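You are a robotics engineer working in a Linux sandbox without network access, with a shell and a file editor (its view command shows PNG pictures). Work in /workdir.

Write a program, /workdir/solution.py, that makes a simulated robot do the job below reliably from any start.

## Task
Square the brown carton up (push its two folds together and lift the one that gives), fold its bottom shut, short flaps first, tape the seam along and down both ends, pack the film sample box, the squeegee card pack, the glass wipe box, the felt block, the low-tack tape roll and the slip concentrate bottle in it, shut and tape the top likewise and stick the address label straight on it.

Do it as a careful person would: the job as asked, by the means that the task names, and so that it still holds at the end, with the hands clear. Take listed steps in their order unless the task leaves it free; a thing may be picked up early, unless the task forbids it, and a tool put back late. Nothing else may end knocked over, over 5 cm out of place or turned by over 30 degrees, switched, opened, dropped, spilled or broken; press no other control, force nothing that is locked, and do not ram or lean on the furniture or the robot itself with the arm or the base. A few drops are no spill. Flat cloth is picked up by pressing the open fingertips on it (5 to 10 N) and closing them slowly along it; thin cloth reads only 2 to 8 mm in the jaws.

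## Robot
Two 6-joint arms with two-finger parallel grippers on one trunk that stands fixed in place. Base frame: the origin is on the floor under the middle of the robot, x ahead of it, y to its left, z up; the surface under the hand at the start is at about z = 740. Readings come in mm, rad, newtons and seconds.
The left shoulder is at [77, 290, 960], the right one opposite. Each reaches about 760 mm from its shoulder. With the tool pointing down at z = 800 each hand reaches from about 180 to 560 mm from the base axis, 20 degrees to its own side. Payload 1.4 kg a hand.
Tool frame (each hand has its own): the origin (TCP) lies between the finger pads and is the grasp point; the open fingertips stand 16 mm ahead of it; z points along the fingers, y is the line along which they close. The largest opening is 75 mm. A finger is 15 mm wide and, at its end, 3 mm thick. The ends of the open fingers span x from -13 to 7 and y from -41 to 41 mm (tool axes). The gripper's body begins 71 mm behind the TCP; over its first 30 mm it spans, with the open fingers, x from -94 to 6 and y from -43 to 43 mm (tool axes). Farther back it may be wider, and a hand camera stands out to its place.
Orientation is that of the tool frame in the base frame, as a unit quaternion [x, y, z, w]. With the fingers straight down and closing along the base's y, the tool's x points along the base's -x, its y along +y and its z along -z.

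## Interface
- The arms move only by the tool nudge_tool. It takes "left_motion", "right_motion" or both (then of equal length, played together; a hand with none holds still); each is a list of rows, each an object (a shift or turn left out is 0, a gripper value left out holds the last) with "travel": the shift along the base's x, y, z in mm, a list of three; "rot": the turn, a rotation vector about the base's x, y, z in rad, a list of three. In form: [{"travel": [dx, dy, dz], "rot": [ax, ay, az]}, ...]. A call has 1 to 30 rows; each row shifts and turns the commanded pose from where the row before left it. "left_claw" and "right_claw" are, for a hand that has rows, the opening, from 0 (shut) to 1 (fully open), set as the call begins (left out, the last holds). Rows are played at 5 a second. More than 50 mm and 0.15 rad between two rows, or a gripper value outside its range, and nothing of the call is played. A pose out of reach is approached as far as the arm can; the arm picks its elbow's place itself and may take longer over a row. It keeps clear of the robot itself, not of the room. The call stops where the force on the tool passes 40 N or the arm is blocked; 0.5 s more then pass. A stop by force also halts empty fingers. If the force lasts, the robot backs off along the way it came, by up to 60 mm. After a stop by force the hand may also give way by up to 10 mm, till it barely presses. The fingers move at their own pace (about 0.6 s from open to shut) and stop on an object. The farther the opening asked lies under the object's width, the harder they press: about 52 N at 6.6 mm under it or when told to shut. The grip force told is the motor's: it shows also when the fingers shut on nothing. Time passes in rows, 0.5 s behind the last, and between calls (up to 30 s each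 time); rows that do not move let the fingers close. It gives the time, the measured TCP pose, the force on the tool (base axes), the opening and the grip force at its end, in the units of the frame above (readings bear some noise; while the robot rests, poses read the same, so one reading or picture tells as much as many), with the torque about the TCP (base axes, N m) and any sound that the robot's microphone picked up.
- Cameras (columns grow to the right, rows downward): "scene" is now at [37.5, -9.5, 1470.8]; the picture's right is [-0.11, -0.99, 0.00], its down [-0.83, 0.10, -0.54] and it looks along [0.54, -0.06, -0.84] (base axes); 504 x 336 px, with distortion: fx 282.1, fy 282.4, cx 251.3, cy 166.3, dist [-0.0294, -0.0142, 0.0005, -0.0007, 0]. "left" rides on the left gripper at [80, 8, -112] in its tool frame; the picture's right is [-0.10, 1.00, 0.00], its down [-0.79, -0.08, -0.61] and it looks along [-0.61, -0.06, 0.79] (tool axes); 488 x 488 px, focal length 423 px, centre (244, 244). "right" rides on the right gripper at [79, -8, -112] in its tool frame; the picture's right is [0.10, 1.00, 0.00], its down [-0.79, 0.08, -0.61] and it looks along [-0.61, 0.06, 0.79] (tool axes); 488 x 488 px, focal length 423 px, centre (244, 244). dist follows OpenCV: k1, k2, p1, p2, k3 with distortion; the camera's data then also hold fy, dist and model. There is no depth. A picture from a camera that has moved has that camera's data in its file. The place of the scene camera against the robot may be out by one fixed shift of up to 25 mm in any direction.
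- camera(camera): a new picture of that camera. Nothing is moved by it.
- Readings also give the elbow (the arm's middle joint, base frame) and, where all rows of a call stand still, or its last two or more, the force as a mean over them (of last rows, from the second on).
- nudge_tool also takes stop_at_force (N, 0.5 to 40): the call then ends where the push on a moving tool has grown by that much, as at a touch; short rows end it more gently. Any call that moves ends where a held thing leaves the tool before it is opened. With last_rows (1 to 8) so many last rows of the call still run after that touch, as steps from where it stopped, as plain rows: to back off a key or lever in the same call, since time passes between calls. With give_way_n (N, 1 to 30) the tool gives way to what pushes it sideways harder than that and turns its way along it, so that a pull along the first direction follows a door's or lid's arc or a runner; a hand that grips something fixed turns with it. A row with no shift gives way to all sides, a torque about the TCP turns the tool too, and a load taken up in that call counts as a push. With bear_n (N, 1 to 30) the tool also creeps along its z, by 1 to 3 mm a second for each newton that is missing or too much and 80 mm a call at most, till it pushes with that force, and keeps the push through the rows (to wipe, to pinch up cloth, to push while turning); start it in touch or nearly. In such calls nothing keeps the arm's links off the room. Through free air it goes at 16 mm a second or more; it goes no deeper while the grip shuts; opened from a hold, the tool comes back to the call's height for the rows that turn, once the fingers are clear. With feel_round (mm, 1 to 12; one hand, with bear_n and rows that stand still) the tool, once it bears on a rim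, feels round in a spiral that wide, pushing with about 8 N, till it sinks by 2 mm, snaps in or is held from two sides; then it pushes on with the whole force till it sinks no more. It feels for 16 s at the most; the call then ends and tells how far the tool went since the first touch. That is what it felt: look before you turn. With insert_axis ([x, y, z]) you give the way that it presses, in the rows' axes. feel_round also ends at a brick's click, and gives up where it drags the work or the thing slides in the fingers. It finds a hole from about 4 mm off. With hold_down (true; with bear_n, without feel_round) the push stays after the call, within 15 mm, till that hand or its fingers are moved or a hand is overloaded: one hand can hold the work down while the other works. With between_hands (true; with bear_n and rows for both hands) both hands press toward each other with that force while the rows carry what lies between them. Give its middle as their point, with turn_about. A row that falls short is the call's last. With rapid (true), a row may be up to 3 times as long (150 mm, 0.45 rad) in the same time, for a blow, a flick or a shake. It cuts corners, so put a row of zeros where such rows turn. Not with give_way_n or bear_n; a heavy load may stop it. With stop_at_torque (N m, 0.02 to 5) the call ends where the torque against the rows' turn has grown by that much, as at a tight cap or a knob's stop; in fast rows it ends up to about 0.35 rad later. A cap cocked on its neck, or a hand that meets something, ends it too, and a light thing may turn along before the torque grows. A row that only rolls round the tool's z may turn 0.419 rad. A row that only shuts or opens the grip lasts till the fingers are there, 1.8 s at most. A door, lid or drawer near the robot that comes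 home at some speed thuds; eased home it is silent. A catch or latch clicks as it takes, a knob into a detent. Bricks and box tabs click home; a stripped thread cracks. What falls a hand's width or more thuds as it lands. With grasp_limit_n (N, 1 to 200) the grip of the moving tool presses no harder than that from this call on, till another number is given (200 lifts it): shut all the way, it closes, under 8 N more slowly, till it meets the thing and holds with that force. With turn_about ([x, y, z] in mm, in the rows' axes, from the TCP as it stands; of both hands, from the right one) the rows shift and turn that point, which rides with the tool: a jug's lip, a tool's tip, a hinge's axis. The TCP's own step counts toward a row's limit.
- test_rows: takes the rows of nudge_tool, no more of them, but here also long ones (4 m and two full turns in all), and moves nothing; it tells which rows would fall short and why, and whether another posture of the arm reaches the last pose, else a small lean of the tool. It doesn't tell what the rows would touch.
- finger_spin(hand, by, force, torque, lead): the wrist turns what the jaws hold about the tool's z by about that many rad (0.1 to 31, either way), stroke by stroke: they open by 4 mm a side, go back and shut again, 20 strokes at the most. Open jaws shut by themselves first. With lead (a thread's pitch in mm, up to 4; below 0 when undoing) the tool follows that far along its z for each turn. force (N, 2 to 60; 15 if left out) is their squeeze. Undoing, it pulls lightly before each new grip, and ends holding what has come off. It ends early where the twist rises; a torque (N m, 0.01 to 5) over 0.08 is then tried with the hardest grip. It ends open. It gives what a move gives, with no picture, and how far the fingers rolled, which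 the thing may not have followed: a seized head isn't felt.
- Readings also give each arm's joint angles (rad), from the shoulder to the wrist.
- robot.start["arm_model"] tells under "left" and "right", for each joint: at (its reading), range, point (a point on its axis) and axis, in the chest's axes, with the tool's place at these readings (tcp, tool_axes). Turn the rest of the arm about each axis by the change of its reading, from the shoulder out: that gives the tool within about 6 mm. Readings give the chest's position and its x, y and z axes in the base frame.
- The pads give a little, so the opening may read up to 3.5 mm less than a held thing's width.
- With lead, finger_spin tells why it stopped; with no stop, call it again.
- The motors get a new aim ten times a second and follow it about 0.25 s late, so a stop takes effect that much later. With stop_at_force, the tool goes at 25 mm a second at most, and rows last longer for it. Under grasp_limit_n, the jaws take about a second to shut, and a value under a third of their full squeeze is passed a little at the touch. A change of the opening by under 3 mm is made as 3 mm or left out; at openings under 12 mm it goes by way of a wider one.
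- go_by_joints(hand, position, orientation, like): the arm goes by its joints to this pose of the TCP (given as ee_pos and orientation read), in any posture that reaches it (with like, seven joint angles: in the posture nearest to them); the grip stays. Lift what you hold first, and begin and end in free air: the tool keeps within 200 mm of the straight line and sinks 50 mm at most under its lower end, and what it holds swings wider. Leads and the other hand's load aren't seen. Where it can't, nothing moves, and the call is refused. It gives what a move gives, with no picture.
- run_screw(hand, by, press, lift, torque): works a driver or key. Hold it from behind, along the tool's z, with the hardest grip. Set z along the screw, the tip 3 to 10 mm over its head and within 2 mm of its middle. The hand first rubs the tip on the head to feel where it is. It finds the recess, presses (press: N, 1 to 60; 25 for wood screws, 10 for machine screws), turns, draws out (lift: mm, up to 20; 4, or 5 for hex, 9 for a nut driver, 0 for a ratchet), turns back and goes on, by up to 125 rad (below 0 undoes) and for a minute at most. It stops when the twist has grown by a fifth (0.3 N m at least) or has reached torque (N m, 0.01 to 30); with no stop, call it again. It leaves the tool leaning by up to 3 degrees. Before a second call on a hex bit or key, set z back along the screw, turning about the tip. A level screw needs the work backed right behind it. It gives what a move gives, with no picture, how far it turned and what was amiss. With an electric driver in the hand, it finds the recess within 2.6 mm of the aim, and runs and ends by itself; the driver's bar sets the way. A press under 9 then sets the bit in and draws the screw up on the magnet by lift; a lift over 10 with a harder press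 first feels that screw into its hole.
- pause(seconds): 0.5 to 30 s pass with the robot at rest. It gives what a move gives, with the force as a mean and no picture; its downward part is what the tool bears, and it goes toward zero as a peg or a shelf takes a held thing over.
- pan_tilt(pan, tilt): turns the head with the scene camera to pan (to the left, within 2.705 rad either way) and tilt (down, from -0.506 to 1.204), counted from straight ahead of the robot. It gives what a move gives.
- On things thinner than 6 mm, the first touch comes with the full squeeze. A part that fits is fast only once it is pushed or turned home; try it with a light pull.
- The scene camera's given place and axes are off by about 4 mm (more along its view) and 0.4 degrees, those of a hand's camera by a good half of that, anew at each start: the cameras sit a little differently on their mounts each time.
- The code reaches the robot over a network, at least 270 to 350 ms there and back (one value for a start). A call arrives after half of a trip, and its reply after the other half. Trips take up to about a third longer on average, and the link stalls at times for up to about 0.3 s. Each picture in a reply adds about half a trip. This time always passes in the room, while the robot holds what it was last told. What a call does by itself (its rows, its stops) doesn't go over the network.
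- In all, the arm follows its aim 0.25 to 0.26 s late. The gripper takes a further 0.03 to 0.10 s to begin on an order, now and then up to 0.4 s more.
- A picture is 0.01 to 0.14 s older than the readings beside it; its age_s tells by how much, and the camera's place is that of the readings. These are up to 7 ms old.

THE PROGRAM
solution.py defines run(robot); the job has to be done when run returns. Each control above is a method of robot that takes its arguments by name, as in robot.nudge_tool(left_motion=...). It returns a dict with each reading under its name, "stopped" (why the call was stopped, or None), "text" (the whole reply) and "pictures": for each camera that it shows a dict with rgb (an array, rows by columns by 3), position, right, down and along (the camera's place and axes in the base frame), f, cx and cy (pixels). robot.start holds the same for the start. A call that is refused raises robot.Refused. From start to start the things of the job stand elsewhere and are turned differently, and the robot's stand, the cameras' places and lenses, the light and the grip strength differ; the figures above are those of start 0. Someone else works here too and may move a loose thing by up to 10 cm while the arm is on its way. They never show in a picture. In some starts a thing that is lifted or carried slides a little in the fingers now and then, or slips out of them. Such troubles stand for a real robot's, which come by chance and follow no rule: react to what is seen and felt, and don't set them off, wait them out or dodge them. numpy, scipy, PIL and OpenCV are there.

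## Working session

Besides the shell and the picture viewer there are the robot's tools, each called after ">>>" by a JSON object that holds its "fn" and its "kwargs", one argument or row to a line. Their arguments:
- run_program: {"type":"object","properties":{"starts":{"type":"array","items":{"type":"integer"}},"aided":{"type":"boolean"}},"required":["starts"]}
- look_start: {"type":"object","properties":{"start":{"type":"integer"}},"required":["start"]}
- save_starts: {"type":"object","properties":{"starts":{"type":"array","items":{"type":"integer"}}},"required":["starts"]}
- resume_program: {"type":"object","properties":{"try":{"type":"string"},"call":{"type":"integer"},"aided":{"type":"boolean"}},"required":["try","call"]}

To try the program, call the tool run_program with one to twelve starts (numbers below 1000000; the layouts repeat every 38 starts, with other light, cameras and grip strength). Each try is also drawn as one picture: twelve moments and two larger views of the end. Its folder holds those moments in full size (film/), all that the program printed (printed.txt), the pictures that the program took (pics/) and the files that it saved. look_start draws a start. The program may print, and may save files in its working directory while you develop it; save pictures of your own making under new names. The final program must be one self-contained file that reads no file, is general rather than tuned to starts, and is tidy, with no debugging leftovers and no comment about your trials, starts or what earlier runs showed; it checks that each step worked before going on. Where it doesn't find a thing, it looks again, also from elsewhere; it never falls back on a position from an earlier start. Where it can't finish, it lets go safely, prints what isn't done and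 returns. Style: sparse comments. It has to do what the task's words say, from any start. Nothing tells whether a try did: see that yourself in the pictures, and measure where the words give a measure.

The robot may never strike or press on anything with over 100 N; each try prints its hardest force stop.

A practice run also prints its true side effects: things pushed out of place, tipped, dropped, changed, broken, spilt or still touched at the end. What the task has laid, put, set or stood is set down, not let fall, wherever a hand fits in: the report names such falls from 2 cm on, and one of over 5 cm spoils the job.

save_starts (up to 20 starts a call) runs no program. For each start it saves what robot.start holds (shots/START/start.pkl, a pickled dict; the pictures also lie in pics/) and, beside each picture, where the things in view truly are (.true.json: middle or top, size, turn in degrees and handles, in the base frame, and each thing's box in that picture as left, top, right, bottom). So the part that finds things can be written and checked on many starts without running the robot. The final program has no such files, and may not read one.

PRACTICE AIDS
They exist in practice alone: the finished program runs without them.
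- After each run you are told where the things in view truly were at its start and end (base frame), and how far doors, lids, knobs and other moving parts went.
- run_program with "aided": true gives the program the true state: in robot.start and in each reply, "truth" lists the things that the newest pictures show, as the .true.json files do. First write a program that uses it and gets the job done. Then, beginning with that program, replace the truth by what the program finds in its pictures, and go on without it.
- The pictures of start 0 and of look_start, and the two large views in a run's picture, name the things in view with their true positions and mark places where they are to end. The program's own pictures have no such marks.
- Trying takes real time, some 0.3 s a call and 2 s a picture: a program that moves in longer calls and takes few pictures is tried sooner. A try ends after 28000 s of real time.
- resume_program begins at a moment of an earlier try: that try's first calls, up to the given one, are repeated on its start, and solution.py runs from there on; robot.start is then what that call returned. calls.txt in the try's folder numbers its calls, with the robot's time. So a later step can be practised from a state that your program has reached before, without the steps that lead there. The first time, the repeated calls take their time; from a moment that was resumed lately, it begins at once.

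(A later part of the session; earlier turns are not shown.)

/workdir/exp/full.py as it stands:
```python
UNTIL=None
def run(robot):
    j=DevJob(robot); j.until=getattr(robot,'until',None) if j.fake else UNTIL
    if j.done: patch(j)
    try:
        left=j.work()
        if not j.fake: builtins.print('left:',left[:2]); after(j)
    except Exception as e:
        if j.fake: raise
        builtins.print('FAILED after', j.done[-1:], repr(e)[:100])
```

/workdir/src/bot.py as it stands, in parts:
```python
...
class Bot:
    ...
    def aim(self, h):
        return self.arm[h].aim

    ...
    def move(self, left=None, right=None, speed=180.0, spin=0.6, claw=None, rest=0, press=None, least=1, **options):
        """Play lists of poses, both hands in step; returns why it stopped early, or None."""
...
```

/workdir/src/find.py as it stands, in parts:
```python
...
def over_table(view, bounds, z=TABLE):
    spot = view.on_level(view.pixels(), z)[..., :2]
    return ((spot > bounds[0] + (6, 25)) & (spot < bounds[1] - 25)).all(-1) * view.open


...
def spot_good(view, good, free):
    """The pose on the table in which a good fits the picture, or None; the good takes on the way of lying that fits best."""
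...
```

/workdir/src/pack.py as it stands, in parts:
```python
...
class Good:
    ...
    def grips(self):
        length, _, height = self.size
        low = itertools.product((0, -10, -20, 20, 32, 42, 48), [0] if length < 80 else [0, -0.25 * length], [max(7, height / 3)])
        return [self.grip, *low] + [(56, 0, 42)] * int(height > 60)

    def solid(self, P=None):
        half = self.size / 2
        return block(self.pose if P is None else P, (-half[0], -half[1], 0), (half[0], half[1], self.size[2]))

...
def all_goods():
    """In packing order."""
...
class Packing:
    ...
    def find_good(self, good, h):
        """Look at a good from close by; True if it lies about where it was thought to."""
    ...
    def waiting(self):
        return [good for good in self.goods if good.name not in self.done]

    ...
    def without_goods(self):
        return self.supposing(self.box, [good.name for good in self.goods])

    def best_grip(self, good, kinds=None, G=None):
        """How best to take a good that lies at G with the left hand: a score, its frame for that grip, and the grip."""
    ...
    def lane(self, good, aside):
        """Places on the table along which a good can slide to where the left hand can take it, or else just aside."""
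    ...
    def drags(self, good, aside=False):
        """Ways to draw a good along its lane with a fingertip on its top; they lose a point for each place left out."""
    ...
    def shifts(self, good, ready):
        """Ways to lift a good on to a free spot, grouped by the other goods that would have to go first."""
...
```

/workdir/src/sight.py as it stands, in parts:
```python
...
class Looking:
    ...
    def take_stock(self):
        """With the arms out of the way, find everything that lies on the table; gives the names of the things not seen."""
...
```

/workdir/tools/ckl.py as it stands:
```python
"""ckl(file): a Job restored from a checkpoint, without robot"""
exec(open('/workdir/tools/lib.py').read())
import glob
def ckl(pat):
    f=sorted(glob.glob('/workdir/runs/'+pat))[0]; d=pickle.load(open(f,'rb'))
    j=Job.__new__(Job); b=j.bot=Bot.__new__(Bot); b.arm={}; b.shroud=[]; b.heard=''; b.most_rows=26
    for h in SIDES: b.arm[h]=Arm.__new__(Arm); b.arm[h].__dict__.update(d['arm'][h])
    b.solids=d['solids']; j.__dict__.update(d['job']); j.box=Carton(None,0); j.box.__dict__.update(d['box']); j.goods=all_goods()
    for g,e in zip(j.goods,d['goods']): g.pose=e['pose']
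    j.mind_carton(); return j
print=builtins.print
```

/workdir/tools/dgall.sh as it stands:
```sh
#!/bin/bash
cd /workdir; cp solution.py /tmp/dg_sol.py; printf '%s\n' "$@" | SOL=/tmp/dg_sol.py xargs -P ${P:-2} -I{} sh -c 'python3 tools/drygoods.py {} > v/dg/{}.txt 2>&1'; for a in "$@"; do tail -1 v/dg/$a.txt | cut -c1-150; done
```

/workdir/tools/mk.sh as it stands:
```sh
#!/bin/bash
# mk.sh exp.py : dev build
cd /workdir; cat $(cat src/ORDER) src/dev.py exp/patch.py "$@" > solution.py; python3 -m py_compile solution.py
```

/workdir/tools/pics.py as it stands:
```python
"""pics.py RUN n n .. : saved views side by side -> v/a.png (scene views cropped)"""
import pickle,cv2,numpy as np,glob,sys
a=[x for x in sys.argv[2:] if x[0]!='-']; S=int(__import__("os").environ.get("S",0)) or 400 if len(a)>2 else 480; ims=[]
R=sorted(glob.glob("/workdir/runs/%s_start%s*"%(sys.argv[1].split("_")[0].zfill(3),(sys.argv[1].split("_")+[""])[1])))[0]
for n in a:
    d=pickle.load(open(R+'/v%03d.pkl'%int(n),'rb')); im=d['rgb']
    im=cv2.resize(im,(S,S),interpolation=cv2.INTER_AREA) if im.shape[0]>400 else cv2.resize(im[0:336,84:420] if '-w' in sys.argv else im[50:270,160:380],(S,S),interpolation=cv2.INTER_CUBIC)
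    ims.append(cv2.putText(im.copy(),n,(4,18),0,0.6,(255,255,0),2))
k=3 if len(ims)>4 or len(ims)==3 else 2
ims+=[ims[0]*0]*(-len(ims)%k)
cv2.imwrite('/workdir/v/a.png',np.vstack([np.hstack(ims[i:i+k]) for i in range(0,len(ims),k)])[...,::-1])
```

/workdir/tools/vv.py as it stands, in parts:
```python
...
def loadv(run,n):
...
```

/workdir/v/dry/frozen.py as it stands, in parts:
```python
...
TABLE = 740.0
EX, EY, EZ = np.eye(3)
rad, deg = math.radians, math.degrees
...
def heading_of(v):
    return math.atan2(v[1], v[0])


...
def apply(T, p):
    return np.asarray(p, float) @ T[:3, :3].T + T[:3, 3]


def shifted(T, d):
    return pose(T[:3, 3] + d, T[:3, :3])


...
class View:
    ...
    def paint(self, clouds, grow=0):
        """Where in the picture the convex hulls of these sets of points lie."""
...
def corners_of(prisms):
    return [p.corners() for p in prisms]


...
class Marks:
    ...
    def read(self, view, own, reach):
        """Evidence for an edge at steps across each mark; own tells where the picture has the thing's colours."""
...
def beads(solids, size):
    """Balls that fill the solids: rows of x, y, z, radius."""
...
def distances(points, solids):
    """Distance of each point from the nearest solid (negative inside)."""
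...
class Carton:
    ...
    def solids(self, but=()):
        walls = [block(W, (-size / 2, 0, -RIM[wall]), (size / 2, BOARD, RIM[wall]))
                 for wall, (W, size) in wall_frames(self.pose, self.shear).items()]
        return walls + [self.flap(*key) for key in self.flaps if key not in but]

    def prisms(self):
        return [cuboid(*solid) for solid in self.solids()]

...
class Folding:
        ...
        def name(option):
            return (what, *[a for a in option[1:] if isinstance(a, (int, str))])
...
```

```bash
cd /workdir; export OMP_NUM_THREADS=1; cat > /tmp/a.py <<'E'
import sys; sys.path.insert(0,'/workdir/tools')
from ckl import *
j=ckl('079_start65/ck_1029*'); b=j.bot
j.zone=beads(j.box.solids(),30)
g=j.goods[3]
gr=j.shifts(g,False); print({tuple(o.name[:5] for o in k):(len(v),round(max(v,key=rating)[0])) for k,v in gr.items()})
for kind in g.grips():
    with j.without_goods(): a=j.best_grip(g,[kind])[0]
    print(kind, round(j.best_grip(g,[kind])[0]), round(a))
g=j.goods[1]
for aside in (True,False):
    print(aside,[np.round(x[:2]) for x in j.lane(g,aside)], [(round(w[0],1),w[1:4]) for w in sorted(j.drags(g,aside),key=rating)[::-1][:3]])
E
python3 /tmp/a.py; python3 tools/pics.py 079_65 70 71 -w
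```

```text
{('low-t', 'felt '): (64, 34), ('low-t',): (158, 33), ('low-t', 'slip '): (15, 17), ('low-t', 'squee'): (53, 34), ('low-t', 'squee', 'felt '): (12, 30), ('low-t', 'squee', 'slip '): (44, 23), ('low-t', 'squee', 'felt ', 'slip '): (1, -8)}
(0, 34, 21) -100 -100
(0, 0, np.float64(12.0)) -100 -100
(0, np.float64(-35.0), np.float64(12.0)) -100 -100
(-10, 0, np.float64(12.0)) -100 -100
(-10, np.float64(-35.0), np.float64(12.0)) -100 -100
(-20, 0, np.float64(12.0)) -100 -100
(-20, np.float64(-35.0), np.float64(12.0)) -100 -100
(20, 0, np.float64(12.0)) -100 -100
(20, np.float64(-35.0), np.float64(12.0)) -100 -100
(32, 0, np.float64(12.0)) -100 -100
(32, np.float64(-35.0), np.float64(12.0)) -100 -100
(42, 0, np.float64(12.0)) -100 -100
(42, np.float64(-35.0), np.float64(12.0)) -100 -100
(48, 0, np.float64(12.0)) -100 -100
(48, np.float64(-35.0), np.float64(12.0)) -13 6
True [array([698., 203.]), array([698., 223.])] []
False [array([698., 203.]), array([698., 223.]), array([698., 243.]), array([678., 263.])] [(0.0, ('left', 35, 120))]
```

View /workdir/v/a.png

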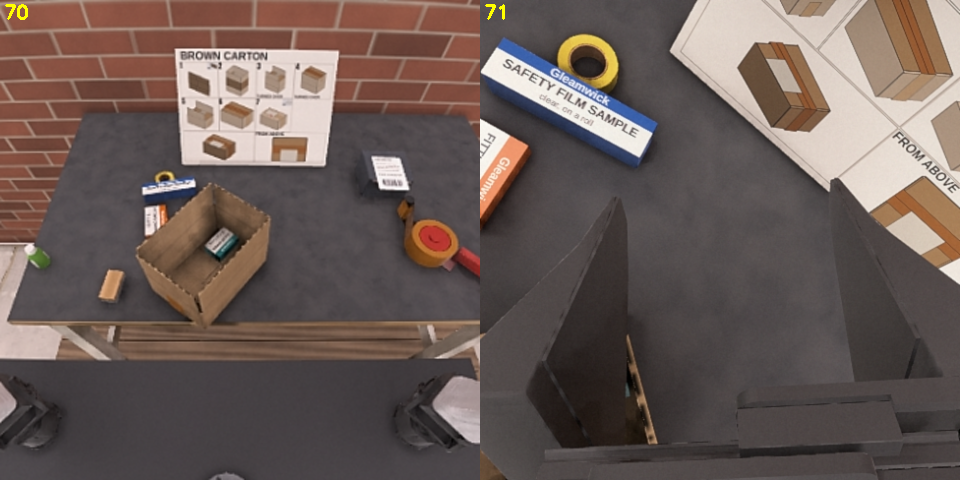

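```bash
cd /workdir; export OMP_NUM_THREADS=1; tools/e <<'E'
sub('pack',"""        b.move(**{h: shifted(b.aim(h), 35 * EZ)}, speed=80)
        self.find_good(good, h)
""","""        b.move(**{h: shifted(b.aim(h), 35 * EZ)}, speed=80)
        self.find_good(good, h)
        if distances(np.array(path)[:, :3, 3], [other.solid() for other in self.waiting() if other is not good]).min() < good.size[0] / 2 + 20:
            self.take_stock()
""")
E
cat > /tmp/a.py <<'E'
import sys; sys.argv=sys.argv[:1]
exec(open('/workdir/tools/vv.py').read().split("if __name__")[0])
print=builtins.print
for R in sorted(glob.glob('/workdir/runs/079_*')+glob.glob('/workdir/runs/077_*')):
    ck=pickle.load(open(glob.glob(R+'/ck_*look-round.pkl')[0],'rb')); bounds=ck['job']['bounds']
    ns=re.findall(r'stock v(\d+) slip',open(R+'/log.txt').read()); o=[]
    for n in (ns[:3] if '62' not in R[-2:] else ns[:12]):
        v=loadv(R,n); g=all_goods()[-1]; v.worktop=over_table(v,bounds); v.open*=1-v.paint(corners_of(v.box.prisms()),1)
        P=spot_good(v,g,over_table(v,bounds,TABLE+20)); x=v.d['truth'].get(g.name)
        o.append('%s:%s%s%s'%(n,'UP' if g.is_round else 'LY',v.all[:3],'-' if P is None else (P[:2,3]-apply(v.d['gauge'],x['centre'])[:2]).round() if x else '?')+('' if g.is_round or P is None else ' %d'%deg(heading_of(P[:3,0]))))
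    print(R[-11:],' '.join(o))
E
python3 /tmp/a.py
```

```text
077_start54 29:UP[1.61, 1.34, 1.34][-2. -0.] 75:UP[1.58, 1.37, 1.01][4. 3.] 77:UP[1.58, 1.37, 1.39][3. 3.]
077_start55 29:UP[1.71, 1.54, 1.5][-0.  1.] 58:UP[1.72, 1.57, 1.43][-0.  1.] 75:UP[1.7, 1.34, 1.49][-0.  1.]
077_start56 29:UP[1.59, 1.43, 1.42][0. 3.]
077_start57 29:UP[1.66, 1.38, 1.37][ 1. -1.] 34:UP[1.7, 1.24, 1.32][-0. -1.]
077_start59 29:UP[1.59, 1.24, 1.24][1. 0.] 46:UP[1.62, 1.24, 1.25][2. 1.] 76:UP[1.38, 1.04, 1.06][5. 4.]
077_start71 29:UP[1.73, 1.48, 1.33][2. 2.] 44:UP[1.58, 1.31, 1.37][-1.  3.] 47:UP[1.43, 1.34, 1.17][-1.  3.]
79_start109 29:UP[1.64, 1.42, 1.3][2. 1.] 58:UP[1.58, 1.35, 1.29][-1. -0.] 61:UP[1.58, 1.37, 1.31][-1. -0.]
079_start60 29:UP[1.62, 1.43, 1.42][4. 2.]
079_start62 29:UP[1.69, 1.19, 1.16][ 1. -1.] 81:UP[1.58, 1.23, 1.24][2. 3.] 95:LY[1.1, 1.53, 1.53][2. 0.] 101 98:LY[1.12, 1.55, 1.53][ 2. -1.] 99 99:LY[0.81, 1.58, 1.57][-0.  2.] 100 100:LY[1.43, 1.7, 1.7][0. 3.] 101 103:LY[1.09, 1.53, 1.52][ 2. -0.] 100 104:LY[1.53, 1.71, 1.72][1. 1.] 101 107:LY[1.09, 1.54, 1.53][ 2. -1.] 100 108:LY[1.44, 1.73, 1.73][0. 2.] 101 111:LY[1.11, 1.52, 1.52][ 2. -1.] 100 112:LY[1.49, 1.7, 1.7][1. 1.] 101
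079_start63 29:UP[1.6, 1.46, 1.4][5. 4.] 83:UP[1.57, 1.39, 1.39][5. 4.] 86:UP[1.57, 1.42, 1.38][5. 4.]
079_start64 29:UP[1.75, 1.36, 1.31][-1. -1.]
079_start65 29:UP[1.58, 1.49, 1.47][ 1. -1.] 70:UP[1.66, 1.52, 1.46][-0. -2.] 82:UP[1.66, 1.53, 1.49][ 0. -3.]
079_start66 29:UP[1.59, 1.44, 1.42][4. 4.]
079_start67 29:UP[1.6, 1.22, 1.24][-2.  0.] 72:UP[1.69, 1.23, 1.28][-3. -2.] 83:UP[1.7, 1.21, 1.27][-4. -2.]
079_start68 29:UP[1.63, 1.05, 1.08][-1. -0.] 46:UP[1.52, 1.48, 1.38][0. 5.] 101:UP[1.5, 1.45, 1.44][1. 5.]
079_start69 29:UP[1.65, 1.43, 1.4][-2. -1.]
079_start79 29:UP[1.53, 1.28, 1.22][3. 3.] 84:UP[1.51, 1.25, 1.18][3. 4.] 87:UP[1.49, 1.28, 1.25][5. 4.]
079_start92 29:UP[1.66, 1.39, 1.31][-3.  1.]
```

```bash
cd /workdir; export OMP_NUM_THREADS=1; sed -i 's/^UNTIL=.*/UNTIL="move it to be taped"/' exp/full.py; tools/mk.sh exp/full.py; mkdir -p v/dg; (P=1 tools/dgall.sh 22 16 3 24 25 26 27 28 29 30 31 33 60 65 67 68 103 105 141 143 > /tmp/dg1.txt 2>&1 &)
```

```text
(no output)
```

>>> {"fn": "resume_program", "kwargs": {
  "try": "079_start62",
  "call": 446,
  "aided": true
}}

```text
start 62: the program ran to its end; ended at 1034 s after 39 calls; force stops 0; side effects: none; picture: runs/080_start62/film.png
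truly, at the start (base frame, mm): brown carton middle [378.0, 29.0, 742.0], turned -77.0 degrees; film sample box middle [356.0, 380.0, 758.0], turned -74.0 degrees; brown carton inside top [335.0, 19.0, 818.0], turned -77.0 degrees; squeegee card pack middle [575.0, 97.0, 749.0], turned 63.0 degrees; glass wipe box middle [498.0, 228.0, 754.0], turned -49.0 degrees; felt block middle [523.0, 361.0, 752.0], turned 67.0 degrees; low-tack tape roll middle [626.0, 368.0, 749.0], turned 60.0 degrees; slip concentrate bottle middle [339.0, 242.0, 775.0], turned 16.0 degrees; brown carton front bottom flap middle [292.0, 9.0, 742.0], turned to 0.0 degrees (shut 90.0, open 0.0); brown carton left bottom flap middle [288.0, 44.0, 748.0], turned to 0.0 degrees (shut 90.0, open 0.0); brown carton back bottom flap middle [326.0, -137.0, 751.0], turned to 0.0 degrees (shut 90.0, open 0.0); brown carton left wall middle [370.0, 63.0, 748.0], turned to 2.0 degrees (shut 90.0, open 0.0); brown carton back wall middle [412.0, -117.0, 751.0], turned to 178.0 degrees (shut 90.0, open 0.0); brown carton left top flap middle [453.0, 83.0, 748.0], turned to 0.0 degrees (shut 90.0, open 0.0); brown carton front top flap middle [465.0, 49.0, 742.0], turned to 0.0 degrees (shut 90.0, open 0.0); brown carton back top flap middle [499.0, -97.0, 751.0], turned to 0.0 degrees (shut 90.0, open 0.0)
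truly, at the end (base frame, mm): brown carton middle [473.0, -21.0, 792.0], turned -41.0 degrees; film sample box middle [385.0, -86.0, 765.0], turned -41.0 degrees; brown carton inside top [423.0, -79.0, 748.0], turned -41.0 degrees; squeegee card pack middle [424.0, -53.0, 755.0], turned -41.0 degrees; glass wipe box middle [500.0, -101.0, 761.0], turned -49.0 degrees; felt block middle [402.0, -104.0, 795.0], turned -44.0 degrees; low-tack tape roll middle [461.0, -154.0, 757.0], turned 13.0 degrees; slip concentrate bottle middle [433.0, -63.0, 780.0], turned -132.0 degrees; address label middle [691.0, -276.0, 815.0], turned -126.0 degrees; brown carton back wall middle [373.0, -138.0, 792.0], turned to 90.6 degrees (shut 90.0, open 0.0); brown carton front top flap middle [474.0, -20.0, 881.0], turned to -2.8 degrees (shut 90.0, open 0.0); brown carton back top flap middle [374.0, -138.0, 881.0], turned to 1.2 degrees (shut 90.0, open 0.0); brown carton front bottom flap middle [448.0, -50.0, 742.0], turned to 90.0 degrees (shut 90.0, open 0.0); brown carton back bottom flap middle [398.0, -109.0, 742.0], turned to 90.0 degrees (shut 90.0, open 0.0); brown carton right bottom flap middle [478.0, -128.0, 745.0], turned to 89.7 degrees (shut 90.0, open 0.0); brown carton left wall middle [339.0, -6.0, 792.0], turned to 89.4 degrees (shut 90.0, open 0.0)
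truly, parts that move: brown carton front bottom flap turns from 90 (shut) to 0 (open) degrees: 0 at the start, 0 to 90.9 on the way, 90 at the end; brown carton left bottom flap turns from 90 (shut) to 0 (open) degrees: 0 at the start, -0.5 to 107 on the way, 89.7 at the end; brown carton back bottom flap turns from 90 (shut) to 0 (open) degrees: 0 at the start, -17.7 to 90.3 on the way, 90 at the end; brown carton left wall turns from 90 (shut) to 0 (open) degrees: 2 at the start, 2 to 135 on the way, 89.4 at the end; brown carton back wall turns from 90 (shut) to 0 (open) degrees: 178 at the start, 45 to 178 on the way, 90.6 at the end; brown carton left top flap turns from 90 (shut) to 0 (open) degrees: 0 at the start, -1.5 to 5.4 on the way, -1.4 at the end; brown carton front top flap turns from 90 (shut) to 0 (open) degrees: 0 at the start, -16.1 to 3.7 on the way, -2.8 at the end; brown carton back top flap turns from 90 (shut) to 0 (open) degrees: 0 at the start, 0 to 7.1 on the way, 1.2 at the end
left: ['fold and tape the top', 'put the tape gun back']
```

```bash
cd /workdir; sed -i 's/^UNTIL=.*/UNTIL=None/' exp/full.py; tools/mk.sh exp/full.py; W=170 tools/lg 79_69 'CK gun top' 'CK fold and tape the top' | head -70; cat /tmp/dg1.txt
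```

```text
CK gun top 1279s call +605
survey v113 1288s 0.91 0.99 50 at 412,-60,794 y-37 sh89 Ft51/51 Bt50/53 Lt90/87 Rt86/89
 grip v114 [ 0.7 0.1 -0. 1.6]
 seam held 1298s box 410,-60,792 yaw-38 sh89 Fb90 Bt90 Ft90 Lt90 | l e-6,9,0 F-3,3,21 r e-1,0,3 F-1,-1,-1 
survey v115 1298s 0.90 0.98 44 at 411,-60,794 y-37 sh89 Ft90/90 Bt90/90 Lt90/90 Rt90/?
CK held 1298s call +616
 roll (-125.5, -51.0) [-127. 1. -52.] F [-0. 1. -1.] box 410,-60,792 yaw-38
 INHAND [1304.7] red tape [ 53. -18. -6.] -> [ 54. -17. -10.] w21.8
 >> [1304.7] heard: rip
 roll (-125.5, -51.0) [-126. -1. -51.] F [-6. 0. -1.] box 410,-60,792 yaw-38
 >> [1306.6] heard: rip
 roll (-125.5, -30) [-126. -1. -32.] F [-6. -0. -1.] box 410,-60,792 yaw-38
 >> [1309.1] heard: rip
 roll (-125.5, -9) [-125. -1. -12.] F [-5. -0. -1.] box 410,-60,792 yaw-38
 roll (-125.5, -9) [-127. 0. -9.] F [-0. 1. -2.] box 410,-60,792 yaw-38
 roll (-103, 15) [-100. 2. 16.] F [ 0. 1. -1.] box 410,-60,792 yaw-38
 roll (-102, 12) [-101. 3. 11.] F [-0. 1. 3.] box 410,-60,792 yaw-38
 >> [1318.4] heard: rip
 roll (-85, 12) [-84. 1. 11.] F [-1. 1. 5.] box 410,-60,792 yaw-38
 >> [1322.3] heard: rip
 roll (-45, 12) [-38. 3. 11.] F [-1. 1. 7.] box 410,-60,792 yaw-38
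 >> [1328.2] heard: snap, rip
 roll (8, 12) [12. 0. 12.] F [-1. 3. 10.] box 410,-60,792 yaw-38
fold and tape the top: the tape has not taken
CK trouble 1328s call +632
 INHAND [1339.0] red tape [ 54. -17. -10.] -> [ 53. -18. -6.] w21.8
 >> [1339.0] heard: snap
 rebase left [-3.8 -3.9 -4.7]
survey v117 1354s 0.94 0.99 82 at 413,-61,794 y-37 sh89 Ft90/? Bt90/? Lt90/? Rt90/?
 poster [647.29, 19.95, 0.03, 0.51, 422.72, 304.12]
survey v118 1354s 0.94 0.99 81 at 413,-61,794 y-37 sh89 Ft90/? Bt90/? Lt90/? Rt90/?
 tape shown v118 True 0.34146341463414637 7
survey v119 1354s 0.95 0.99 77 at 412,-61,794 y-37 sh89 Ft88/? Bt86/? Lt90/? Rt90/?
CK shut top 1354s call +645
 confirm v120 0.88 0.91 [ 346. -418. 769.]
 gun gripped w21.8 1372s box 410,-60,792 yaw-38 sh89 Bb90 Rb89 Bt90 | 
 grip v121 [-2.6 -0.8 0.2 0. ]
CK gun top 1374s call +655
survey v122 1383s 0.89 0.99 53 at 411,-61,794 y-37 sh89 Ft88/90 Bt86/90 Lt90/90 Rt90/90
 grip v123 [ 0.4 -0.1 -0. 1.4]
 seam held 1393s box 411,-60,792 yaw-38 sh89 Bb90 Bt90 Ft90 Lt90 | l e-18,12,-1 F-5,4,24 r e-2,0,3 F0,0,-2 
survey v124 1393s 0.90 0.99 43 at 412,-60,794 y-37 sh89 Ft90/90 Bt90/90 Lt90/90 Rt90/?
CK held 1393s call +666
 roll (-125.5, -51.0) [-127. -1. -50.] F [-0. -0. -1.] box 411,-60,792 yaw-38
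 INHAND [1400.8] red tape [ 53. -18. -7.] -> [ 55. -18. -10.] w21.8
 >> [1400.8] heard: rip
 roll (-125.5, -51.0) [-125. 1. -50.] F [-6. -1. -1.] box 411,-60,792 yaw-38
 roll (-125.5, -30) [-126. 1. -32.] F [-6. 1. -1.] box 411,-60,792 yaw-38
 >> [1406.3] heard: rip
 roll (-125.5, -9) [-125. 1. -11.] F [-5. 0. -1.] box 411,-60,792 yaw-38
 roll (-125.5, -9) [-126. 2. -10.] F [-0. 1. -1.] box 411,-60,792 yaw-38
 roll (-103, 15) [-102. 1. 20.] F [-0. 1. -0.] box 411,-60,792 yaw-38
 >> [1415.5] heard: rip
 roll (-102, 12) [-100. 2. 10.] F [-0. 1. 3.] box 411,-60,792 yaw-38
 >> [1418.0] heard: rip
 roll (-85, 12) [-87. 2. 10.] F [-0. 0. 4.] box 411,-60,792 yaw-38
 >> [1420.9] heard: rip
 >> [1422.2] heard: rip
 roll (-45, 12) [-36. 1. 10.] F [-0. -0. 6.] box 411,-60,792 yaw-38
 >> [1425.7] heard: rip
 >> [1426.9] heard: rip
 roll (8, 12) [15. 0. 12.] F [-1. 1. 9.] box 411,-60,792 yaw-38
 >> [1439.0] heard: rip, rip, rip
 roll (60, 12) [66. -1. 12.] F [ 1. 5. 11.] box 412,-61,792 yaw-38
 >> [1445.2] heard: rip
 >> [1446.5] heard: rip
 roll (102, 12) [102. 0. 11.] F [1. 4. 8.] box 412,-61,792 yaw-38
 choose hold the carton [24.4, -30, 120, 55, 180]
CK side 1455s call +695
 roll (103, 12) [102. 0. 10.] F [2. 5. 4.] box 412,-61,792 yaw-38
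```

```bash
cd /workdir; cat src/tape.py
```

```text
# ---------------------------------------------------------------- taping

ROLL, ROLLER, ROLLER_RADIUS, HUB_RADIUS = vec(38, 9, 0), vec(142, -50, -1), 12.0, 38.0
GUN_LEVEL = TABLE + 29
GUN_SOLIDS = [((-16, -45, -29), (92, 63, 29)), ((-153, -30, -15), (-16, -8, 15)), ((85, -63, -29), (154, -15, 25))]
GUN_BALLS = np.array([(38 + 30 * math.cos(a), 9 + 30 * math.sin(a), 0, 30) for a in np.arange(6) * math.pi / 3]
                     + [(x, -19, 0, 17) for x in (-140, -110, -80, -50, -25)]
                     + [(x, y, z, 15) for x, y in ((140, -48), (112, -42), (85, -40)) for z in (-14, 12)])
CARRY_GRIPS = [pose((x, -19, -6), rot(EY, -rad(lean)) @ facing(-EZ, -EX)) for x, lean in ((-68, 0), (-68, 20), (-68, 36), (-68, 50), (-85, 50))]
WORK_GRIP = pose((-50, -19, -6), facing(-EZ, EX))
END_ROLL, TAIL, LEAN_IN, LEAN_OUT = LENGTH / 2 + BOARD + ROLLER_RADIUS, 51.0, -20.0, 44.0


def gun_at(S, s, z, lean):
    """The gun with its roller's axis at (s, z) over the seam S and its handle leant forward by lean."""
    x, y = vec(-math.sin(lean), 0, -math.cos(lean)), vec(-math.cos(lean), 0, math.sin(lean))
    return S @ pointed((s, 0, z), np.column_stack([x, y, cross(x, y)]), ROLLER)


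def gun_balls(grip):
    return placed(inv(grip), GUN_BALLS)


def gun_solids(G):
    return [block(G, *corners) for corners in GUN_SOLIDS]


def fit_hub(view, gun, spread):
    """The numbers x for which the pose gun(x) puts the rim of the red hub where the holding hand's camera shows it."""
    tape = ndimage.binary_opening(view.coloured(31, 13, 0.25)[:300] > 0.5, np.ones((9, 3)))
    columns = np.arange(20, 340, 5)
    rows = tape[:, columns].argmax(0)
    rays = view.rays(np.c_[columns, rows - 0.5][rows > 8])

    def off(x):
        G = inv(gun(x))
        eye, d = apply(G, view.pose[:3, 3]), rays @ G[:3, :3].T
        return np.r_[(np.linalg.norm((eye + d * (24 - eye[2]) / d[:, 2:] - ROLL)[:, :2], axis=1) - HUB_RADIUS) / 0.3, x / spread]
    x = least_squares(off, np.zeros(len(spread)), loss='soft_l1', x_scale=spread).x
    return x * ((abs(off(x)[:len(rays)]) < 2).sum() > 20)


class Taping:
    def gun_lies(self, G):
        self.gun, self.bot.solids['gun'] = G, gun_solids(G)

    def find_gun(self):
        before = place_of(self.gun)
        x = self.confirm('right', 'gun', lambda x: gun_shape(level(*x, GUN_LEVEL)), gun_colours, before, (6, 6, 0.05))
        if x is not None:
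            self.gun_lies(level(*x, GUN_LEVEL))
        return x is not None and norm((x - before) * (1, 1, 100)) < 20

    def gun_merit(self, G, grip):
        return self.bot.merit('right', [G @ grip, shifted(G @ grip, 60 * EZ)], skip=['arm', 'gun', 'table'], opening=60)

    def see_grip(self, *spread):
        """Correct how the gun sits in the fingers: shifted along the tool's axes, and pivoted between the pads."""
        def grip(x):
            return self.gun_grip @ small((*x[:3], 0, x[3], 0))
        hand = self.bot.at('right')
        x = fit_hub(self.look('right'), lambda x: hand @ inv(grip(x)), vec(*spread))
        print('   grip v%d' % self.shots, x * (1, 1, 1, 57.3)) #DEV
        self.gun_grip = grip(x)

    def grip_gun(self, grip):
        """Take the gun by its handle; False if it was not where it should be."""
        b, arm = self.bot, self.bot.arm['right']
        self.alone('right', shifted(self.gun @ grip, 60 * EZ), claw={'right': 60})
        b.settle('right')
        if not self.find_gun():
            return False
        b.move(right=shifted(self.gun @ grip, 30 * EZ), speed=80)
        b.move(right=self.gun @ grip, speed=80)
        b.settle('right', within=2, tries=1)
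        b.move(claw={'right': 0}, rest=3)
        self.note('gun gripped w%.1f' % b.width('right')) #DEV
        self.gun_grip = WORK_GRIP
        if grip is WORK_GRIP:
            self.see_grip(8, 2, 5, 1e-3)
        if abs(b.width('right') - 21.5) > 3 or norm(b.error('right')) > 10 or norm((self.gun_grip - WORK_GRIP)[:3, 3]) > 14:
            self.gun_lies(shifted(self.gun, self.gun[:3, 0] * (WORK_GRIP - self.gun_grip)[0, 3]))
            b.move(claw={'right': 60}, rest=2)
            b.move(right=shifted(self.gun @ grip, 60 * EZ))
            return False
        arm.grasp(4.3, apply(inv(grip), (20, 0, 0)), gun_balls(grip), 60)
        self.gun_home = self.gun if self.gun_home is None else self.gun_home
        del b.solids['gun']
        b.move(right=shifted(self.gun @ grip, 45 * EZ), speed=60)
        return True

    def lay_gun(self, G, grip):
        b, arm = self.bot, self.bot.arm['right']
        b.travel(right=shifted(G @ grip, 45 * EZ), speed=160)
        b.move(right=shifted(G @ grip, 22 * EZ), speed=80)
        b.settle('right', within=2.5, tries=1)
        b.move(right=G @ grip, speed=40)
        arm.release()
        b.move(right=G @ grip, rest=1)
        b.move(claw={'right': 60}, rest=2)
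        b.move(right=shifted(G @ grip, 60 * EZ), speed=120)
        self.gun_lies(G)

    def gun_spots(self, grip):
        """Places near the gun's own where it can be laid from a grip and taken the other way round."""
        others, roll = self.besides('gun'), apply(self.gun, ROLL)
        for turn, x, y in itertools.product(range(35, 96, 10), range(330, 571, 30), range(-640, -309, 30)):
            G = pose((x, y, GUN_LEVEL), rot(EZ, rad(turn))) @ pose(-ROLL)
            points = beads(gun_solids(G), 25)[:, :3]
            room = min(distances(points, others).min() - 25, self.on_table(points) + 15, 20)
            if room > -5 and min(solve_arm('right', G @ g)[1] for g in (grip, WORK_GRIP)) > 0:
                room = min(room, self.off_work(gun_solids(G)), self.gun_merit(G, grip), self.gun_merit(G, WORK_GRIP))
                yield room - 0.03 * (turn + norm((x + 50, y + 30) - roll[:2])), turn, x, y, G

    def carry_grip(self, *places):
        """The most upright grip on the gun's handle that can be had at these places."""
        grips = [(min(self.gun_merit(G, grip) for G in places) - 3 * k, grip) for k, grip in enumerate(CARRY_GRIPS)]
        return self.choose(grips, 'reach the tape gun', -20)[0]

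    def take_gun(self):
        """Get the gun into the hand ready for taping, turning it on the table first if need be."""
        for _ in range(8):
            grip = WORK_GRIP if self.gun_merit(self.gun, WORK_GRIP) > 0 else self.carry_grip(self.gun)
            spot = None if grip is WORK_GRIP else self.choose(self.gun_spots(grip), 'turn the tape gun', -16)[-1]
            if self.grip_gun(grip):
                if spot is None:
                    return
                self.lay_gun(spot, grip)
        raise Trouble('could not take the tape gun')

    def return_gun(self):
        for _ in range(5):
            if abs(twist(inv(self.gun_home) @ self.gun) * (1, 1, 1, 150, 150, 150)).max() < 15:
                return
            places = self.gun, self.gun_home
            grip = WORK_GRIP if min(self.gun_merit(G, WORK_GRIP) for G in places) > 15 else self.carry_grip(*places)
            if self.grip_gun(grip):
                self.lay_gun(self.gun_home, grip)
                self.find_gun()
        raise Trouble('could not put the tape gun back')

    def seam(self, end):
        """Frame on the shut flaps: x along the seam from right to left, z up."""
        B = self.box.pose
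        x = unit(B[:3, 0] * (1, 1, 0))
        x = x * np.sign(x @ (-0.4, 1, 0))
        return pose(apply(B, (0, 0, END[end] * (RIM['front'] + BOARD))), np.column_stack([x, cross(EZ, x), EZ]))

    def tape_path(self, S):
        marks = ((-165, -40, LEAN_IN), (-END_ROLL, -TAIL, LEAN_IN), (-END_ROLL, 0, LEAN_IN), (0, 12, 0),
                 (105, 12, LEAN_OUT - 12), (END_ROLL, 10, LEAN_OUT), (END_ROLL, -TAIL, LEAN_OUT), (END_ROLL + 30, -TAIL, LEAN_OUT - 20))
        return [gun_at(S, s, z, rad(lean)) @ self.gun_grip for s, z, lean in marks]

    def seam_hold(self, S, z, y=0.0):
        return S @ pointed((55, y, z), leaning(math.pi, rad(40), math.pi))

    def side_hold(self, S):
        """Where the left hand can bear on the carton while the gun goes down the far end; a pad's corner could dig into the board."""
        b, left = self.bot, self.bot.arm['left']
        postures = np.array([b.posture('right', T) for T in self.tape_path(S)[4:]])
        gun, bare = (b.arm['right'].balls(postures, 22, skip) for skip in ([], ['load']))
        for s, heading, lean, roll in itertools.product((-60, -30, 0, 30, 60), (105, 120, 135, 150), (40, 55), (180, 120)):
            T = S @ pointed((s, -50, 0), leaning(rad(heading), rad(lean), rad(roll)))
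            score = b.merit('left', [shifted(T, 12 * EZ), shifted(T, 45 * EZ)], skip=['arm', 'carton'], opening=0)
            if score > 0:
                q = b.posture('left', T)
                leading = q - torques('left', q, apply(T, TIP), 16 * EZ) / STIFFNESS
                score = min(score, ball_gaps(gun, left.balls(q, 0)).min() - 10, ball_gaps(bare, left.balls(leading, 0)).min() - 58)
            yield min(score, 25 if roll == 180 else 8) - 0.02 * abs(s), s, heading, lean, roll, T

    def roll_to(self, S, s, z, lean, force, speed=35.0, pull=0.0):
        """Run the roller to a place, bearing on the carton with a force given in the seam's axes and pulling tape along."""
        b = self.bot
        goal, push = gun_at(S, s, z, rad(lean)) @ self.gun_grip, S[:3, :3] @ (force + pull * EX)
        stop = b.move(right=goal, press={'right': push}, speed=speed, spin=0.35, least=3)
        miss = self.roller(S) - (s, 0, z)
        free = np.asarray(force) == 0
        if abs(miss).max() > 9: print('  miss', miss.round()) #DEV
        if stop or (abs(miss) > np.where(free, 28, 17)).any():
            raise Trouble('the roller has left its track')
        if abs(miss[free]).max() > 3:
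            b.move(right=shifted(goal, -S[:3, :3] @ np.clip(miss * free, -12, 12)), speed=30)
        self.rep(S, (s, z)) #DEV

    def roller(self, S):
        return apply(inv(S) @ self.bot.at('right') @ inv(self.gun_grip), ROLLER)

    def glide(self, S, lean, *places, speed=30.0):
        self.bot.move(right=[gun_at(S, s, z, rad(lean)) @ self.gun_grip for s, z in places], speed=speed)

    def tape_shown(self, end):
        """With the hands away, the share of the seam that the tape's deep colour covers, and how far it goes down the left end."""
        self.retire()
        box, view = self.box, self.look('scene')
        closed = box.moved(box.pose, flaps={(wall, end): math.pi / 2 for wall in RIM})
        _, found, closed = self.match(view, closed, False, 40)
        with self.supposing(closed):
            S = self.seam(end)

        def taped(points):
            return sample(view.coloured(31, 10, 0.64), view.project(apply(S, points))) > 0.6
        along = taped([(s, y, 0) for s in range(-100, 101, 5) for y in (-7, 7)]).mean() * found
        down = 7 + 2 * np.argmin([*taped([(LENGTH / 2 + BOARD, 0, -z) for z in range(8, 80, 2)]), False])
        print('   tape shown v%d' % self.shots, found, along, down) #DEV
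        if along > 0.4:
            box.__dict__.update(closed.__dict__)
            self.mind_carton()
        return along, down

    def listen(self):
        """Check by ear that tape has come off the roll since last time, and is still whole."""
        heard, self.bot.heard = self.bot.heard, ''
        if 'rip' not in heard or 'snap' in heard:
            raise Trouble('the tape has not taken')

    def tape(self, end):
        """Hold the flaps shut with the left hand and run the tape up the right end, along the seam and down the left end."""
        b, box = self.bot, self.box
        S = self.seam(end)
        edges = [apply(inv(S) @ box.crease(wall, end, box.flaps[wall, end]), (0, 0, FLAP))[1] for wall in LONG]
        middle, span = np.mean(edges), np.clip(np.ptp(edges) + 28, 64, 75)
        self.together(right=self.tape_path(S)[0], left=self.seam_hold(S, 80, middle), claw={'left': span}, speed=180)
        if self.stirred():
            raise Trouble('the carton has been moved')
        self.see_grip(1.5, 0.5, 0.5, 0.1)
        b.arm['right'].contact = apply(inv(self.gun_grip), ROLLER)
        b.settle('left')
        b.move(left=self.seam_hold(S, 38, middle), speed=60)
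        b.move(left=self.seam_hold(S, 20, middle / 2), press={'left': -10 * EZ}, speed=30)
        stop = b.move(left=self.seam_hold(S, 0), press={'left': -16 * EZ}, claw={'left': 26}, speed=18)
        self.note('seam held') #DEV
        box.flaps.update({(wall, end): math.pi / 2 for wall in RIM})
        if stop or b.error('left')[2] > 16 or not self.survey():
            raise Trouble('the flaps do not close')
        self.ck('held') #DEV
        S = self.tape_up(self.seam(end))
        self.tape_along(S)
        self.tape_down(S)

    def tape_up(self, S):
        """Start the tape on the right end; gives the seam's frame as the wall was felt to be."""
        b = self.bot
        self.glide(S, LEAN_IN, (-END_ROLL - 14, -TAIL), speed=60)
        b.settle('right')
        self.roll_to(S, -END_ROLL, -TAIL, LEAN_IN, (0, 0, 0), speed=20)
        self.roll_to(S, -END_ROLL, -TAIL, LEAN_IN, (5.5, 0, 0))
        self.roll_to(S, -END_ROLL, -30, LEAN_IN, (5.5, 0, 0), speed=25)
        b.heard = ''
        S = S @ pose((self.roller(S)[0] + END_ROLL, 0, 0))
        self.roll_to(S, -END_ROLL, -9, LEAN_IN, (4.5, 0, 0), speed=15)
        self.roll_to(S, -END_ROLL, -9, LEAN_IN, (0, 0, 0))
        self.listen()
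        return S

    def tape_along(self, S):
        b = self.bot
        self.glide(S, LEAN_IN, (-END_ROLL - 3, 8), (-119, 17))
        self.roll_to(S, -103, 15, LEAN_IN, (0, 0, 0), speed=20)
        self.roll_to(S, -102, 12, LEAN_IN, (0, 0, -5))
        self.roll_to(S, -85, 12, LEAN_IN + 3, (0, 0, -6), speed=20)
        self.roll_to(S, -45, 12, -8, (0, 0, -7), pull=1.0)
        self.roll_to(S, 8, 12, 0, (0, 0, -9), pull=1.0)
        self.listen()
        b.move(press={'left': np.zeros(3)}, least=3)
        b.move(left=shifted(b.aim('left'), S[:3, :3] @ (30, 0, 50)), speed=80)
        b.travel(left=self.aside('left'), claw={'left': 0})
        self.roll_to(S, 60, 12, 18, (0, 0, -7), pull=1.0)
        self.roll_to(S, 102, 12, LEAN_OUT - 12, (0, 0, -5.5), speed=25)
        self.listen()

    def tape_down(self, S):
        b = self.bot
        *_, roll, hold = self.choose(self.side_hold(S), 'hold the carton', -5)
        steep = next((a for a in (52, 48) if b.arm['right'].joints(gun_at(S, END_ROLL, -36, rad(a)) @ self.gun_grip)[1] > 0.03), LEAN_OUT)
        b.travel(left=shifted(hold, 45 * EZ))
        b.move(left=hold, speed=50)
        b.move(press={'left': -(17 if roll == 180 else 11) * EZ}, least=4)
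        self.ck('side') #DEV
        self.roll_to(S, 103, 12, LEAN_OUT - 12, (0, 0, 0))
        self.glide(S, LEAN_OUT, (121, 15), (END_ROLL + 4, 6))
        self.roll_to(S, END_ROLL + 2, -16, steep, (0, 0, 0), speed=20)
        self.roll_to(S, END_ROLL, -15, steep, (-4.5, 0, 0))
        self.roll_to(S, END_ROLL, -36, steep, (-5, 0, 0), speed=25)
        self.listen()
        self.roll_to(S, END_ROLL, -TAIL, (steep + LEAN_OUT) / 2, (-5, 0, 0), speed=25)
        b.heard = ''
        self.ck('down') #DEV
        for lean in (36, 29, 22, 15):
            self.roll_to(S, END_ROLL + 0.4 * (LEAN_OUT - lean), -TAIL, lean, (-3, 0, 0))
            if 'snap' in b.heard:
                break
        self.roll_to(S, END_ROLL + 25, -TAIL, lean, (0, 0, 0))
        b.move(press={'left': np.zeros(3)}, least=3)
        b.move(left=shifted(b.aim('left'), 50 * EZ), right=gun_at(S, END_ROLL + 40, -TAIL + 30, rad(lean)) @ self.gun_grip, speed=60)
        b.arm['right'].contact = TIP
        b.travel(left=self.aside('left'))
```

```bash
cd /workdir; for f in $(ls -t v/dg/*.txt | head -12); do tail -1 $f | cut -c1-140; done; pgrep -f drygoods | wc -l
```

```text
RESULT 103 INZONE ['film sample box'] 139 calls 299 s cpu 21
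RESULT 68 ok 115 calls 253 s cpu 19
RESULT 67 ok 132 calls 282 s cpu 21
RESULT 65 ok 141 calls 301 s cpu 22
RESULT 60 ok 134 calls 299 s cpu 22
RESULT 33 ok 118 calls 263 s cpu 17
RESULT 31 ok 88 calls 209 s cpu 17
RESULT 30 ok 106 calls 237 s cpu 19
RESULT 29 ok 130 calls 287 s cpu 22
RESULT 28 ok 98 calls 228 s cpu 24
RESULT 27 ok 131 calls 283 s cpu 21
3
```

```bash
cd /workdir; cut -c1-150 v/dg/103.txt | head -30; sleep 45; cat /tmp/dg1.txt
```

```text
   choose tape the carton here [14.4]
   choose pack the carton here [14.7]
   flat spot 20.14207364877981 [ 452.5 -127.4   -2. ] [ 452.5 -127.4   -2. ]
   spots [ 452.5 -127.4 -111.8] [425. -85. 138.] [385.4  45.7 142. ]
   clearing slip concentrate bottle [655.6 159.7]
   shift slip concentrate bottle (32, 0, np.float64(23.666666666666668)) [655.6 159.7] -> [402.4 258. ]
   clearing felt block [331.  110.8]
   shift felt block (0, 0, np.float64(8.0)) [331.  110.8] -> [354.6 425. ]
   clearing low-tack tape roll [657.8  63.7]
   shift low-tack tape roll (35, -5, 7) [657.8  63.7] -> [676.8 111.4]
   clearing film sample box [ 628.6 -173.9]
   best None
   clearing failed: found no way to reach the film sample box
   clearing film sample box [ 628.6 -173.9]
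   best None
   clearing failed: found no way to reach the film sample box
   clearing film sample box [ 628.6 -173.9]
   best None
   clearing failed: found no way to reach the film sample box
   shift glass wipe box (0, 0, np.float64(9.333333333333334)) [342. 317.] -> [529.4 324.6]
   choose reach the film sample box [-3.0, 'right', 35, 180]
   shift film sample box (0, 0, np.float64(12.0)) [ 329.5 -156.3] -> [401.6 348. ]
RESULT 103 INZONE ['film sample box'] 139 calls 299 s cpu 21
```

View /workdir/v/g_103.png

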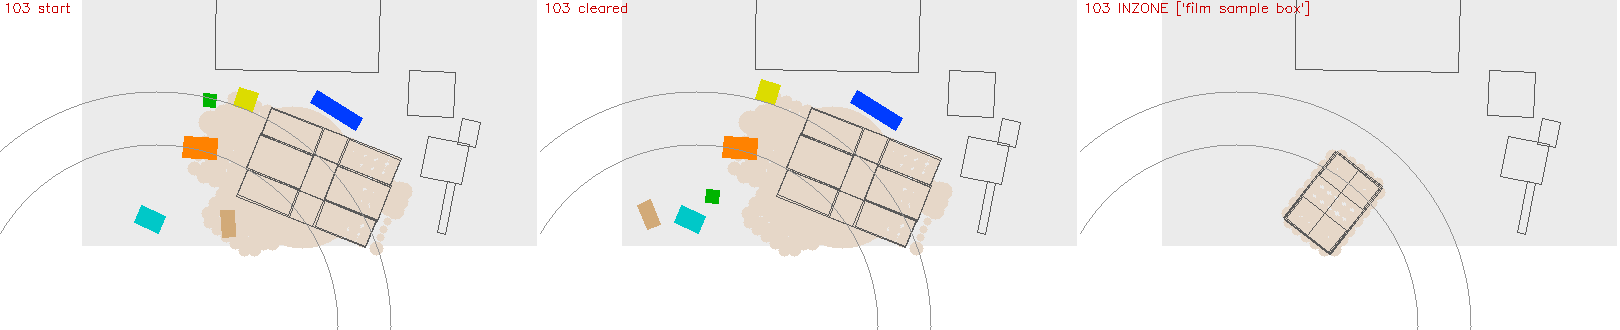

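```bash
cd /workdir; sleep 20; cat /tmp/dg1.txt | cut -c1-60; rm -rf bak/src_ctx15; cp -r src bak/src_ctx16a; head -1 exp/full.py
```

```text
RESULT 22 ok 117 calls 269 s cpu 29
RESULT 16 ok 136 calls 286 s cpu 42
RESULT 3 ok 118 calls 256 s cpu 28
RESULT 24 ok 97 calls 227 s cpu 22
RESULT 25 ok 125 calls 278 s cpu 21
RESULT 26 ok 115 calls 261 s cpu 20
RESULT 27 ok 131 calls 283 s cpu 21
RESULT 28 ok 98 calls 228 s cpu 24
RESULT 29 ok 130 calls 287 s cpu 22
RESULT 30 ok 106 calls 237 s cpu 19
RESULT 31 ok 88 calls 209 s cpu 17
RESULT 33 ok 118 calls 263 s cpu 17
RESULT 60 ok 134 calls 299 s cpu 22
RESULT 65 ok 141 calls 301 s cpu 22
RESULT 67 ok 132 calls 282 s cpu 21
RESULT 68 ok 115 calls 253 s cpu 19
RESULT 103 INZONE ['film sample box'] 139 calls 299 s cpu 21
RESULT 105 ok 134 calls 292 s cpu 21
RESULT 141 ok 145 calls 308 s cpu 24
RESULT 143 ok 115 calls 253 s cpu 20
UNTIL=None
```

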